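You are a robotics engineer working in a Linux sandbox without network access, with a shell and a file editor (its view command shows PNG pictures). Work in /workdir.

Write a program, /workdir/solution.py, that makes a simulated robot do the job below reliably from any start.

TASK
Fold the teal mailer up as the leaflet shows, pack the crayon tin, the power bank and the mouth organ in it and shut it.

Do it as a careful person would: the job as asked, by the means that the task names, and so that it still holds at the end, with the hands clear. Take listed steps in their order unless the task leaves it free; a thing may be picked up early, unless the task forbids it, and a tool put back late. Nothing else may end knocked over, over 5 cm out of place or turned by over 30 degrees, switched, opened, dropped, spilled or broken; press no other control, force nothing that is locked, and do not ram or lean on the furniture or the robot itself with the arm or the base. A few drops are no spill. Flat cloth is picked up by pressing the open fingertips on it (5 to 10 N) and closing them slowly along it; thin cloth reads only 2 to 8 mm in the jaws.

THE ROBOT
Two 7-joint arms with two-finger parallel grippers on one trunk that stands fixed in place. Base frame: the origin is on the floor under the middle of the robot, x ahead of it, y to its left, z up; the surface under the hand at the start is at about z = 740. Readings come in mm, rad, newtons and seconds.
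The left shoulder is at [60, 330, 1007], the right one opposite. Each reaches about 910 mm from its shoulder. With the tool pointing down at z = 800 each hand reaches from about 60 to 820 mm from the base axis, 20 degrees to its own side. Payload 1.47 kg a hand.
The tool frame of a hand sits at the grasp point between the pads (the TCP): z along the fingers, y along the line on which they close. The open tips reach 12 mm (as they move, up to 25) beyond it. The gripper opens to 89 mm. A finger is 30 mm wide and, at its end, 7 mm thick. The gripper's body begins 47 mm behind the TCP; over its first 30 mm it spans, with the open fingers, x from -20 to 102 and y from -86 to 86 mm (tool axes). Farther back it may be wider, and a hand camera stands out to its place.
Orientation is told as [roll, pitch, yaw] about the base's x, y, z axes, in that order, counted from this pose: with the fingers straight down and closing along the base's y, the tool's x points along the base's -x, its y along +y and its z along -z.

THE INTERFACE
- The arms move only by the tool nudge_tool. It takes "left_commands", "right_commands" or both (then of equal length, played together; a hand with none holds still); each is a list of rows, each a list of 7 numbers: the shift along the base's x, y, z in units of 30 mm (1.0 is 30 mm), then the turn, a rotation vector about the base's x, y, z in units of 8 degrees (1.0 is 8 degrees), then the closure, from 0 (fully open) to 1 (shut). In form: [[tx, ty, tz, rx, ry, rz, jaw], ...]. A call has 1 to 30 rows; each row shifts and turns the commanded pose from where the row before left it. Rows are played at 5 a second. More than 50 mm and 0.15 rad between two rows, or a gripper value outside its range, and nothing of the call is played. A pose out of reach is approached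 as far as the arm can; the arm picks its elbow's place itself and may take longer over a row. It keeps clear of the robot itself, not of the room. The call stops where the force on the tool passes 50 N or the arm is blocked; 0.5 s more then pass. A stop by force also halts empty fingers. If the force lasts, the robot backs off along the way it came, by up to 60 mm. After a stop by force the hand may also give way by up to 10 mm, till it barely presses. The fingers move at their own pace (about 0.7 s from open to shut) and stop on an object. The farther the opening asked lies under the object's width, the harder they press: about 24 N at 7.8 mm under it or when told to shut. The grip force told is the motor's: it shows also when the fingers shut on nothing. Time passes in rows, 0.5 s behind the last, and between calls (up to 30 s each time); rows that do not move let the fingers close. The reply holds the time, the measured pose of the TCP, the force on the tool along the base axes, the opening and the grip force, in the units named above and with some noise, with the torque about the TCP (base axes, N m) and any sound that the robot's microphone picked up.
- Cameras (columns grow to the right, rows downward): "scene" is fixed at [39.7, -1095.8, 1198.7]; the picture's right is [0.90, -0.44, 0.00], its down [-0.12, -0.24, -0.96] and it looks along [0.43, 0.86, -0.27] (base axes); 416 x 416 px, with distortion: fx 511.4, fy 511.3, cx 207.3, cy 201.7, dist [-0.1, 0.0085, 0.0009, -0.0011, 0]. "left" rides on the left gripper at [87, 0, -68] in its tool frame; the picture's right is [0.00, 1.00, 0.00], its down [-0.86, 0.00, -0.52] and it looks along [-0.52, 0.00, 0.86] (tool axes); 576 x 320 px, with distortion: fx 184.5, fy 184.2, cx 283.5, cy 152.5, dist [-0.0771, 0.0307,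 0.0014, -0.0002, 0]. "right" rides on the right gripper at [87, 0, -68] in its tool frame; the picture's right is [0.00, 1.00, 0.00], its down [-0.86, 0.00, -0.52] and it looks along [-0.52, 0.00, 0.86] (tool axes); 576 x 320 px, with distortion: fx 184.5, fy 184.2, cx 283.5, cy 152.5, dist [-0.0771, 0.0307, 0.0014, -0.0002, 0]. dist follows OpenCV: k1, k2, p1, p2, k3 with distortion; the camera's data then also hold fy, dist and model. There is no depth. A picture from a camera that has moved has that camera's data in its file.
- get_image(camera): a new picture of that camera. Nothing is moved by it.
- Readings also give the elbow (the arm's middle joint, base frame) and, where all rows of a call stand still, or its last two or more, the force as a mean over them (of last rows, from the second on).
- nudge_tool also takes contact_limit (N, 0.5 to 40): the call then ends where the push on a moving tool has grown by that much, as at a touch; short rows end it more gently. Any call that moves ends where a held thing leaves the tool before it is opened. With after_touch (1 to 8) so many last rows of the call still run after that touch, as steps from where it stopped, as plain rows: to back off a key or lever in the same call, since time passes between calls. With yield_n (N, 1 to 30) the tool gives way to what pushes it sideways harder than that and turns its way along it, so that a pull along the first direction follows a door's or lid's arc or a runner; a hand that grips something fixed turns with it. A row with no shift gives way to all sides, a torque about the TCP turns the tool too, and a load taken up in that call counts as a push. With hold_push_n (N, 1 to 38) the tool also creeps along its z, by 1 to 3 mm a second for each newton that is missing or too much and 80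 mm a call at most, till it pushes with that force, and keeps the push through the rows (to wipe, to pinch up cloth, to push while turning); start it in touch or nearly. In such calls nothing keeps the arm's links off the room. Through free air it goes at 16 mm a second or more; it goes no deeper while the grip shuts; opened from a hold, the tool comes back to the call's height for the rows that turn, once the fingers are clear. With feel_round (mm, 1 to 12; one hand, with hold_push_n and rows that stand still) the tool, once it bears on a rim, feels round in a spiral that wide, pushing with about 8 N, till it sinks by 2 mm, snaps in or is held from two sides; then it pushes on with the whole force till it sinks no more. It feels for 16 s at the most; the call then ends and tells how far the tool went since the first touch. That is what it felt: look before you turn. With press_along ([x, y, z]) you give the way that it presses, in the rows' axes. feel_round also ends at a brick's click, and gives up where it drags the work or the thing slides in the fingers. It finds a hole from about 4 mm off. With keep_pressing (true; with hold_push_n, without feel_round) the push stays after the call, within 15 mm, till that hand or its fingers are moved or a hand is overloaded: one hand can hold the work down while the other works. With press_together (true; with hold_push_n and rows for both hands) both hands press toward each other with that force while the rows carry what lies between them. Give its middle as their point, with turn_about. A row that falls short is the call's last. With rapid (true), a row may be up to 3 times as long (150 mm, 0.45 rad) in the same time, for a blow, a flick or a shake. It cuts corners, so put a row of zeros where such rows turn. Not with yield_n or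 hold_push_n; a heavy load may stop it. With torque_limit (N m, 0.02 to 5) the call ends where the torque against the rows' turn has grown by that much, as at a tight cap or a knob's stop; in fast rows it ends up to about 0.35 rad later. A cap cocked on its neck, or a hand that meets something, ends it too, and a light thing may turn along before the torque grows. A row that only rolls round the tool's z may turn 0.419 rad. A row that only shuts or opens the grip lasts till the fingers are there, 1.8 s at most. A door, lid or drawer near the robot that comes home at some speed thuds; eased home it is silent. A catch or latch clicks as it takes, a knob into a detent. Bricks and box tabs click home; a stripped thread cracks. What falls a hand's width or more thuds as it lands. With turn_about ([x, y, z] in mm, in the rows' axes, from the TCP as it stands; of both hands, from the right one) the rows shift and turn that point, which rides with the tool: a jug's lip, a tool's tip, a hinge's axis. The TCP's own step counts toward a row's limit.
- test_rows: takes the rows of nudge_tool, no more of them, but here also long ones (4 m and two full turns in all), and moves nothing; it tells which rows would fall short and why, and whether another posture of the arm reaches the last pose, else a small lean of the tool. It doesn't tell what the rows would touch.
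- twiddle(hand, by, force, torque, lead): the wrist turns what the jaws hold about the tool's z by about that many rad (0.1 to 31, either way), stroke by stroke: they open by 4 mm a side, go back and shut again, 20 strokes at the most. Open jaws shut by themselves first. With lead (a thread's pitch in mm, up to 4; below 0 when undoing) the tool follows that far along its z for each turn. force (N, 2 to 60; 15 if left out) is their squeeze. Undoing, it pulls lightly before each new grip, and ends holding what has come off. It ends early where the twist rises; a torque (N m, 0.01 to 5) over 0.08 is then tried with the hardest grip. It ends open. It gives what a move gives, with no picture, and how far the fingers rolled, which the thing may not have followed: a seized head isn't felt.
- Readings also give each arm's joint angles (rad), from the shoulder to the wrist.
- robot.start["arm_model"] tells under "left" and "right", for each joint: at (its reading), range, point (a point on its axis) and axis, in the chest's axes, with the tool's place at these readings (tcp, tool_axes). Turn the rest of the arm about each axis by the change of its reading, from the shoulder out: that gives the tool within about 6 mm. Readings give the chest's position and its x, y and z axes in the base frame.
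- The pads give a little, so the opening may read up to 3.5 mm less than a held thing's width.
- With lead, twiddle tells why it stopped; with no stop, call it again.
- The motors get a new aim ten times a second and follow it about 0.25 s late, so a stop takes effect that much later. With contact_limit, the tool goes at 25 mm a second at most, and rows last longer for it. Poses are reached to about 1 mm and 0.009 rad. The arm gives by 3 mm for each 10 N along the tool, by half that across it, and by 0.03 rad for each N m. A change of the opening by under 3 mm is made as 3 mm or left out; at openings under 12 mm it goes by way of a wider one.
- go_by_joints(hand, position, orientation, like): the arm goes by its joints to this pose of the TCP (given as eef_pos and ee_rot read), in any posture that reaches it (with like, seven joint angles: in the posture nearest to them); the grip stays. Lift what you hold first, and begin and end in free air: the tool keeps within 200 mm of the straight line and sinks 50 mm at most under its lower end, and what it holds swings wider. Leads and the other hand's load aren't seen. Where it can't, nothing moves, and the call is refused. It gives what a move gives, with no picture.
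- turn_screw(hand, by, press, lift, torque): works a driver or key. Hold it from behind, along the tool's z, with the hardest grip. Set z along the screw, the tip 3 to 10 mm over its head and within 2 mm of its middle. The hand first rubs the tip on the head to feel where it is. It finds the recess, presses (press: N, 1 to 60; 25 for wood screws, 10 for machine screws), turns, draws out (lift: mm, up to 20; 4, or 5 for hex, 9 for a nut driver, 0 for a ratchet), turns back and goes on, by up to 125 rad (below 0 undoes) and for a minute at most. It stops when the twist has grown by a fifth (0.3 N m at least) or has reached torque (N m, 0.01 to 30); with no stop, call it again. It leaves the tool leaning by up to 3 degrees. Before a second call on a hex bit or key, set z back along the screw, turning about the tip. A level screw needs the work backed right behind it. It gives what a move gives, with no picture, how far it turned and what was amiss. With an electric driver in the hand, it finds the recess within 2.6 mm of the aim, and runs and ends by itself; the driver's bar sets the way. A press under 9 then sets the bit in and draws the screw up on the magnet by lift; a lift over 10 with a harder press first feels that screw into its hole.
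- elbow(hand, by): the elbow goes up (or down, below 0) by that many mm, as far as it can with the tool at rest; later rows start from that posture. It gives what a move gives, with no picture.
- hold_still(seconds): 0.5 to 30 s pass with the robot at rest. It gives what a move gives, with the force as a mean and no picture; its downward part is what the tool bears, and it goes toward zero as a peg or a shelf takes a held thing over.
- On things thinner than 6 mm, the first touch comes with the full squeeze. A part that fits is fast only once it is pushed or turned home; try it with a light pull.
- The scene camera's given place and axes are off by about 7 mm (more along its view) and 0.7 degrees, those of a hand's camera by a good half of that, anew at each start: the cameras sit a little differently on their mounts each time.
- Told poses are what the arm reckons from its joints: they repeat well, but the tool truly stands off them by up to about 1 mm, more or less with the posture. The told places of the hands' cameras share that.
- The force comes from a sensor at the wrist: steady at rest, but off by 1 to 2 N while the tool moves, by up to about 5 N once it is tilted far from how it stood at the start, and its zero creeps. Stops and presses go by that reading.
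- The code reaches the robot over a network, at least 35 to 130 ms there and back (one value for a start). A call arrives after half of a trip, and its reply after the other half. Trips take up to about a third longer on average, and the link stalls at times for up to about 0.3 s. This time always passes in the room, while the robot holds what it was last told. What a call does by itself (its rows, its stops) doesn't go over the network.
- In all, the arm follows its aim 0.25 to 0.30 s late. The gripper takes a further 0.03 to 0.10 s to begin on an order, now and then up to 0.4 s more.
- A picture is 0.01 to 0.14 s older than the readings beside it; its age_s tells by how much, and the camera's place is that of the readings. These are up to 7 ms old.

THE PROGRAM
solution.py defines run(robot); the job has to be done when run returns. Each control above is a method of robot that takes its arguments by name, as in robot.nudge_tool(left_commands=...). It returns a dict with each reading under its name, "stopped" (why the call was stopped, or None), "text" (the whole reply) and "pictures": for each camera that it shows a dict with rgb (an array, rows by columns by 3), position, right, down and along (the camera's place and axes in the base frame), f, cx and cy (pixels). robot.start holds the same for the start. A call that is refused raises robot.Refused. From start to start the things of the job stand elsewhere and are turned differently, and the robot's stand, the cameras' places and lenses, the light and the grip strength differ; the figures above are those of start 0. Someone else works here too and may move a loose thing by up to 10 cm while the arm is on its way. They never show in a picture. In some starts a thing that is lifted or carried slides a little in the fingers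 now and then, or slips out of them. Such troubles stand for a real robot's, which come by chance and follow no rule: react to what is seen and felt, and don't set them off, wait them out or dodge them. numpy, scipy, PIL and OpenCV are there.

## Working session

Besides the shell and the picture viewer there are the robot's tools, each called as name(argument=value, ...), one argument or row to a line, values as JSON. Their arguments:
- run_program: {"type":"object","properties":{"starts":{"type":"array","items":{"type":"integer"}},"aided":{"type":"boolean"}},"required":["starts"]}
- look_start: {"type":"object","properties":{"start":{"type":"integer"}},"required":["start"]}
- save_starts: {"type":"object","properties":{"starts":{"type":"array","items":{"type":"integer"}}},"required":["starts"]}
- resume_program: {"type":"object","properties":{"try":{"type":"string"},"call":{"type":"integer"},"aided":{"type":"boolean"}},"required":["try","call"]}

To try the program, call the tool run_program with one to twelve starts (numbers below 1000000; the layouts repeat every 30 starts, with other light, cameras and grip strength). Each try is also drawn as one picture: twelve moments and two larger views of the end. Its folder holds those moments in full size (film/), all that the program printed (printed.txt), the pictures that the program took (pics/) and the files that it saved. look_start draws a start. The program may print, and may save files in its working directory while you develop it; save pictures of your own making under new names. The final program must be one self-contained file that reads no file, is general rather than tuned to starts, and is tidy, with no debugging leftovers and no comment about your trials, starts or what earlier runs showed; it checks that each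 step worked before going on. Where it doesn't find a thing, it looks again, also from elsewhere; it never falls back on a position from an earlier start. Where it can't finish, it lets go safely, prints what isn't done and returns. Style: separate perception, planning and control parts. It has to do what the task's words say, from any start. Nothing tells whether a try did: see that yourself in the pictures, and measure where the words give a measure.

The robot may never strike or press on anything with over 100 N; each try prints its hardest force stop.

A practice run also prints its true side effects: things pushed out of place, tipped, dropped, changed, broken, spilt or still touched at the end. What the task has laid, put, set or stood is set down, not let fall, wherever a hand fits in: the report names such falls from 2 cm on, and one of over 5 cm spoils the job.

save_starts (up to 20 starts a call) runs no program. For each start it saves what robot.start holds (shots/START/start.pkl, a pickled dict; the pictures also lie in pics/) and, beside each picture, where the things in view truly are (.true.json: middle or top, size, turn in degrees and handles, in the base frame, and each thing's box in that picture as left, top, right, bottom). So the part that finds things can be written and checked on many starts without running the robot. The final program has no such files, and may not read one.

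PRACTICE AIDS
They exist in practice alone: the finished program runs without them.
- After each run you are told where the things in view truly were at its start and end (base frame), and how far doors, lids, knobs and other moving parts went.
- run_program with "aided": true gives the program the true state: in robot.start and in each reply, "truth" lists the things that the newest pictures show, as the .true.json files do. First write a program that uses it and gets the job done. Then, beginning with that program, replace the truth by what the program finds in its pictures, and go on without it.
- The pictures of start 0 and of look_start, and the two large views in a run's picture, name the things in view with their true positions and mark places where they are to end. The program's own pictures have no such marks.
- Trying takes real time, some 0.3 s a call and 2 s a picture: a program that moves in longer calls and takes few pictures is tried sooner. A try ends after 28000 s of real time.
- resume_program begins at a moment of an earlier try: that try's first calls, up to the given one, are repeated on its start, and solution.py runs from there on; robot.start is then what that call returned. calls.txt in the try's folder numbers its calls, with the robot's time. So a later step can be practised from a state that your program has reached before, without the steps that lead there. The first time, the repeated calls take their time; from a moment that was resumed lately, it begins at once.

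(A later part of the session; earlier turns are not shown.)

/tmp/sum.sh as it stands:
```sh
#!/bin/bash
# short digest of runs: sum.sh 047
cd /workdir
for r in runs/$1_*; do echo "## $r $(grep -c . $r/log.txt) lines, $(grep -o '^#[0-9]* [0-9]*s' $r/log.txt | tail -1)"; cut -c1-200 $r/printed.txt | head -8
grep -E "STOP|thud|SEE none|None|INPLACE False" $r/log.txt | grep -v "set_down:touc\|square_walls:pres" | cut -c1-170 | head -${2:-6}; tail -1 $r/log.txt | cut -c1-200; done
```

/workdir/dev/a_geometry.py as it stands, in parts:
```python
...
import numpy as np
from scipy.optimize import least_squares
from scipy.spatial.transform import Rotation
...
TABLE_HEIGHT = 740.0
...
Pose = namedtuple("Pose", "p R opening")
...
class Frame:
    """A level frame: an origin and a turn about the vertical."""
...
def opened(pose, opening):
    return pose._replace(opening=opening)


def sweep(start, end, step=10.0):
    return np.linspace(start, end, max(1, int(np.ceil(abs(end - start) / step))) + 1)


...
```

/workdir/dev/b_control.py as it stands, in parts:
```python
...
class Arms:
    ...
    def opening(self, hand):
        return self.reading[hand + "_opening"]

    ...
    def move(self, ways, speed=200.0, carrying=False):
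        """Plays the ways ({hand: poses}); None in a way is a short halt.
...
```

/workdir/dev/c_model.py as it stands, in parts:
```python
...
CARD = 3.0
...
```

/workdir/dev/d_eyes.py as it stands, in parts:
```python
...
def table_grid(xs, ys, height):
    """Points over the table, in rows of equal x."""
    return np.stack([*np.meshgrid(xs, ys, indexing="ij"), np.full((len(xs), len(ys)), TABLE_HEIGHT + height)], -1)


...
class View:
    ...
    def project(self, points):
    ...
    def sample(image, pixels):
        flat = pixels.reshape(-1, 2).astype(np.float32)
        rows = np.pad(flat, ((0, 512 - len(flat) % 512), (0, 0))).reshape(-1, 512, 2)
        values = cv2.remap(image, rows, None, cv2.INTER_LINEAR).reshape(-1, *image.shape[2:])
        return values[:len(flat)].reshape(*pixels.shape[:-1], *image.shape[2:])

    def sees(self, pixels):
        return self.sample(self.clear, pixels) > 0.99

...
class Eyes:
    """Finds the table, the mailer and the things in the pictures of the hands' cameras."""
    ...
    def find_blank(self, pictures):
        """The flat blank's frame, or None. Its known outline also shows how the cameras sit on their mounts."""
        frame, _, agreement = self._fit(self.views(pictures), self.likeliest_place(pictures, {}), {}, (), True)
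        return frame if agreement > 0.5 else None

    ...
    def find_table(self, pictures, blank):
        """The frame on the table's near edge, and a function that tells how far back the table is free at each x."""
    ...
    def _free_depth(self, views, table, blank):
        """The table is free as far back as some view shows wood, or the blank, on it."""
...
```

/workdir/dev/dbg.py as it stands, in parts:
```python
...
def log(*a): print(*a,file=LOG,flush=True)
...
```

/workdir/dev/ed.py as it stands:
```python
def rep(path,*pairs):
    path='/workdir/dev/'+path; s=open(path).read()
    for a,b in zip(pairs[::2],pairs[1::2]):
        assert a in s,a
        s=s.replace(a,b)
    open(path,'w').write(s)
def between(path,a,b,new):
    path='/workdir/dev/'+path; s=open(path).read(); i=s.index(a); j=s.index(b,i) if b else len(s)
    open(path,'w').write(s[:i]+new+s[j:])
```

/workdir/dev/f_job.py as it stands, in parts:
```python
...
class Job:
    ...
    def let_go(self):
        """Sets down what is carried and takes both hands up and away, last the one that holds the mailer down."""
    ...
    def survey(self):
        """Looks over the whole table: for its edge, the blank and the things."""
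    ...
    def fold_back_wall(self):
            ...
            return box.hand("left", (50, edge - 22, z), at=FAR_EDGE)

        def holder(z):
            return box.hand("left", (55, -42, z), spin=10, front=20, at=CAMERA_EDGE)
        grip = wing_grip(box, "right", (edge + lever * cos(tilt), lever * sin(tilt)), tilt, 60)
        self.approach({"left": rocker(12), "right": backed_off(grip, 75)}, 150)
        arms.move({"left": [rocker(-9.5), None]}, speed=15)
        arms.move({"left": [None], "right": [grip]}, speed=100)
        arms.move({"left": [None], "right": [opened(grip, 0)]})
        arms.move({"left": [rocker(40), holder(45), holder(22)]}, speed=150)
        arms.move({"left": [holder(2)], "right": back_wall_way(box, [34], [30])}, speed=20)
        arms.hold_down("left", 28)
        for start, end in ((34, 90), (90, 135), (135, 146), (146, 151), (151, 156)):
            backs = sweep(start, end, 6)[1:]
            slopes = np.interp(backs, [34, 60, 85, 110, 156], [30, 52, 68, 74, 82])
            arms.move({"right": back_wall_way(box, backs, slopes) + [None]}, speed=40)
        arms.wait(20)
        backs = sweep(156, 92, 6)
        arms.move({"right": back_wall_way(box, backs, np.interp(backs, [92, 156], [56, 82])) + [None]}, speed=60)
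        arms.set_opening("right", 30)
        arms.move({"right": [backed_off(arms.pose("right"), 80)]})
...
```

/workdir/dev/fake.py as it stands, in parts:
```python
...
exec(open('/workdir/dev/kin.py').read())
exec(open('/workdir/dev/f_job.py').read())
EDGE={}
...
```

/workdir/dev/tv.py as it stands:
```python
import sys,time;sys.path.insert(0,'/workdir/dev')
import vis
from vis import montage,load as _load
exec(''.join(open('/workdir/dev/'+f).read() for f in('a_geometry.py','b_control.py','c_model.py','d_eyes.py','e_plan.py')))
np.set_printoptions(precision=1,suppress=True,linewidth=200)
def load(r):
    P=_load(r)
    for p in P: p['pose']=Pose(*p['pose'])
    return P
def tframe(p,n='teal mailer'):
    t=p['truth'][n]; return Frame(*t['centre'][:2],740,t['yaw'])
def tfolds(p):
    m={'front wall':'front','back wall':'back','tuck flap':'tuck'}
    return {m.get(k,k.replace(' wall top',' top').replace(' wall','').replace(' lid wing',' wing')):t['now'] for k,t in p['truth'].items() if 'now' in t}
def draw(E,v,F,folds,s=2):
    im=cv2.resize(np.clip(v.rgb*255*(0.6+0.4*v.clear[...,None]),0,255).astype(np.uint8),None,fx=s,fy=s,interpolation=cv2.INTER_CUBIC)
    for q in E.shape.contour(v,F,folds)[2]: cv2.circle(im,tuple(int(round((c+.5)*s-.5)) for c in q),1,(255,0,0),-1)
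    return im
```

View /tmp/m.png

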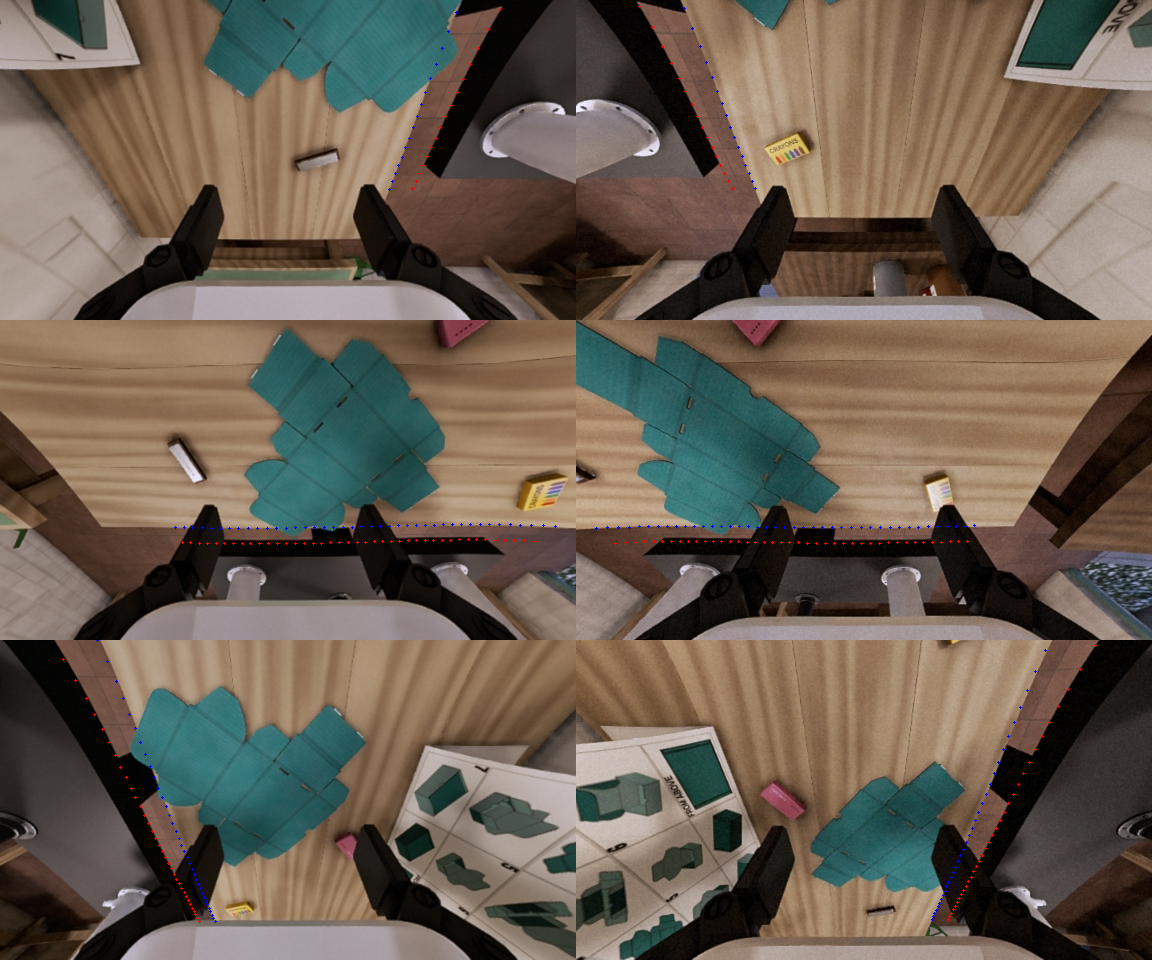

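```bash
cd /workdir; python3 - <<'EOF'
exec(open('/workdir/dev/ed.py').read())
between('d_eyes.py','    def find_table','    def _free_depth','''    def find_table(self, pictures, blank):
        """The frame on the table's near edge, and a function that tells how far back the table is free at each x.

        The edge is the line at the table's height that all views agree on; lines on the floor shift between them.
        """
        views = self.views(pictures)
        xs, changes, rows = np.arange(200.0, 520.0), [], []
        for view in views:
            ys = np.clip(view.position[1], -300, 300) + sweep(-250, 250)
            pixels = view.project(table_grid(xs, ys, 0))
            usable = view.sees(pixels) & (view.sample(cv2.dilate(view.teal, np.ones((5, 5))), pixels) == 0)
            colours = np.where(usable[..., None], view.sample(view.rgb, pixels), np.nan)
            if view.position[0] > 480:
                changes.append(np.nan_to_num(np.linalg.norm(colours[6:] - colours[:-6], axis=-1)).T)
                rows.append(ys)
        profiles = [maximum_filter1d(change.sum(0) / np.maximum((change > 0).sum(0), 10), 7) for change in changes]
        agreed = np.log(np.array(profiles) + 0.02).mean(0)
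        changes, ys, xs = np.concatenate(changes), np.concatenate(rows), xs[3:-3]
        self.debug = xs, np.exp(agreed)
        near = abs(xs - xs[agreed.argmax()]) < 12
        weights = np.maximum(changes[:, near] - 0.6 * changes[:, near].max(1, keepdims=True), 0)
        good = changes[:, near].max(1) > 0.1
        edges = weights[good] @ xs[near] / weights[good].sum(1)
        edge, slope = least_squares(lambda line: line[0] + line[1] * ys[good] - edges, [np.median(edges), 0.0],
                                    loss="cauchy").x
        self.table = Frame(edge, 0.0, TABLE_HEIGHT, -90 - np.degrees(np.arctan(slope)))
        self.free_depth = self._free_depth(views, self.table, blank)
        return self.table, self.free_depth

''')
EOF
grep -n "^import\|^from" dev/a_geometry.py; sed -i 's/^from scipy.optimize import least_squares/from scipy.ndimage import maximum_filter1d\nfrom scipy.optimize import least_squares/' dev/a_geometry.py
cat > /tmp/t8.py <<'EOF'
exec(open('/workdir/dev/tv.py').read())
import glob,os,pickle
def first8(run):
    out=[]
    with open(run+'/pictures.pkl','rb') as f:
        for _ in range(8):
            p=pickle.load(f); p['rgb']=cv2.imdecode(p['rgb'],1); p['pose']=Pose(*p['pose']); out.append(p)
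    return out
if __name__=='__main__':
  for run in sorted(glob.glob('/workdir/runs/0[3-9]*')):
    try: P=first8(run)
    except Exception as e: continue
    if not all(p['who'].startswith('survey_pictures<survey') for p in P): continue
    E=Eyes(); b=E.find_blank(P); T,fd=E.find_table(P,b); xs,a=E.debug; far=abs(xs-T.origin[0])>15
    print(run[14:],'%.1f %.2f  best %.2f next %.2f at %.0f  foot %.0f'%(T.origin[0],T.yaw,a.max(),a[far].max(),xs[far][a[far].argmax()],fd(np.arange(-400,400,10)).min()))
EOF
python3 /tmp/t8.py
```

```text
6:import re
7:from collections import namedtuple
9:import cv2
10:import numpy as np
11:from scipy.optimize import least_squares
12:from scipy.spatial.transform import Rotation
034_start14 285.1 -90.24  best 0.41 next 0.20 at 465  foot 520
034_start22 435.3 -89.96  best 0.60 next 0.22 at 228  foot 510
034_start29 335.3 -90.30  best 0.43 next 0.20 at 226  foot 500
034_start9 435.6 -90.08  best 0.53 next 0.18 at 229  foot 455
037_start14 284.8 -90.22  best 0.42 next 0.21 at 227  foot 520
037_start22 435.3 -89.96  best 0.61 next 0.20 at 227  foot 510
037_start24 334.1 -90.06  best 0.51 next 0.21 at 225  foot 530
037_start9 435.4 -90.02  best 0.53 next 0.18 at 228  foot 455
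038_start17 434.6 -89.92  best 0.65 next 0.21 at 225  foot 515
038_start24 334.1 -90.07  best 0.51 next 0.21 at 226  foot 530
038_start3 384.7 -90.15  best 0.62 next 0.20 at 223  foot 450
038_start9 435.3 -90.02  best 0.54 next 0.18 at 227  foot 455
039_start0 335.5 -90.09  best 0.47 next 0.20 at 226  foot 510
039_start1 334.6 -90.13  best 0.52 next 0.21 at 225  foot 500
039_start14 285.1 -90.16  best 0.41 next 0.20 at 225  foot 520
039_start2 384.4 -89.92  best 0.54 next 0.21 at 227  foot 535
039_start24 334.2 -90.05  best 0.51 next 0.22 at 225  foot 530
039_start4 434.8 -90.33  best 0.60 next 0.20 at 226  foot 530
039_start5 387.2 -89.88  best 0.62 next 0.20 at 229  foot 525
039_start6 435.2 -90.13  best 0.51 next 0.22 at 228  foot 405
047_start37 383.7 -90.17  best 0.48 next 0.22 at 225  foot 430
047_start38 385.8 -90.00  best 0.55 next 0.19 at 226  foot 465
047_start40 284.5 -89.79  best 0.43 next 0.23 at 225  foot 510
047_start41 386.1 -90.02  best 0.57 next 0.19 at 225  foot 525
047_start43 335.1 -90.22  best 0.50 next 0.20 at 433  foot 425
047_start45 434.9 -90.22  best 0.63 next 0.21 at 226  foot 480
047_start46 335.1 -90.07  best 0.52 next 0.18 at 226  foot 535
047_start48 285.6 -90.28  best 0.40 next 0.20 at 224  foot 540
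```

```bash
cd /workdir; python3 - <<'EOF'
exec(open('/workdir/dev/ed.py').read())
rep('f_job.py','''        arms.move({"left": [None], "right": [opened(grip, 0)]})
''','''        arms.move({"left": [None], "right": [opened(grip, 0)]})
        if arms.opening("right") < CARD / 2:
            self.let_go()
            return self.survey()
''')
EOF
for r in runs/047_* runs/039_* runs/038_*; do grep -E "(tin|bank|organ)\(" $r/log.txt | tail -n +2 | grep -vE "s (pack|clear_space|set_down|keep_off)" | grep -vE "pick:.* o(2[0-9]|3[0-9]|4[0-9]|5[0-9])" | sed "s|^|$r |" | cut -c6-190; done | head -30; grep -B1 -A22 "==== .*mouth organ" runs/047_start37/log.txt | cut -c1-130
```

```text
039_start4 #27 50s pick:1240 r(-266,148,36) o67 bank(627,-180,748)y-166 t0 
039_start4 #28 52s pick:touc r(-266,147,8) o67 bank(617,-187,748)y-166 t0 
SEE near power bank -1,0,-8 1.77 0.28
==== #306 pack the mouth organ bW=90 fW=91 LbE=90 LfE=90 LiW=86 LoW=90 LWt=93 Lid=-43 RbE=90 RfE=90 RiW=86 RoW=90 RWt=93
#307 669s pick:1245 l(-398,-22,92) r(220,58,241) 
SEE mouth organ 1,0,-0 0.50 0.38
#309 671s pick:1253 l(-398,-20,34) o49 organ(502,344,749)y18 t0 
#310 673s pick:touc l(-399,-19,6) o49 
#311 674s pick:1257 l(-399,-20,4) o19 
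#312 675s pick:1259 l(-398,-20,27) o19 
#313 677s let_go:touc l(-398,-20,0) o19 
#314 681s let_go:1158 l(-398,-20,172) o49 
#315 685s look:1197 l(-130,58,241) r(131,58,239) 
SEE 0.1,0.3,0.0 f=89(91) b=91(90) Lid=-44(-43) Tk=0(-0) LWg=-0(0) RWg=2(1)
#318 688s look:1197 l(-130,59,239) r(129,58,240) M(0,0,1)y-0 t0 
SEE 0.1,0.1,0.0
SEE near mouth organ None -0.43 0.09
SEE near mouth organ None -0.52 0.14
#322 698s survey_pictu:1181 l(-187,1,271) r(212,0,269) 
#325 702s survey_pictu:1181 l(-249,81,270) r(271,79,270) 
#328 705s survey_pictu:1181 l(-188,90,250) r(211,90,251) 
#331 710s survey_pictu:1181 l(-190,80,250) r(211,79,249) 
SEE mouth organ 0,1,-1 0.57 0.36
#334 715s pick:1245 l(-334,21,92) r(221,58,240) 
SEE mouth organ 1,0,0 0.55 0.39
#336 717s pick:1253 l(-332,23,34) o49 
```

```bash
cd /workdir; ./mk dev/stub.py
cp /tmp/sum.sh dev/sum.sh; cp /tmp/t8.py dev/t8.py
```

```text
(no output)
```

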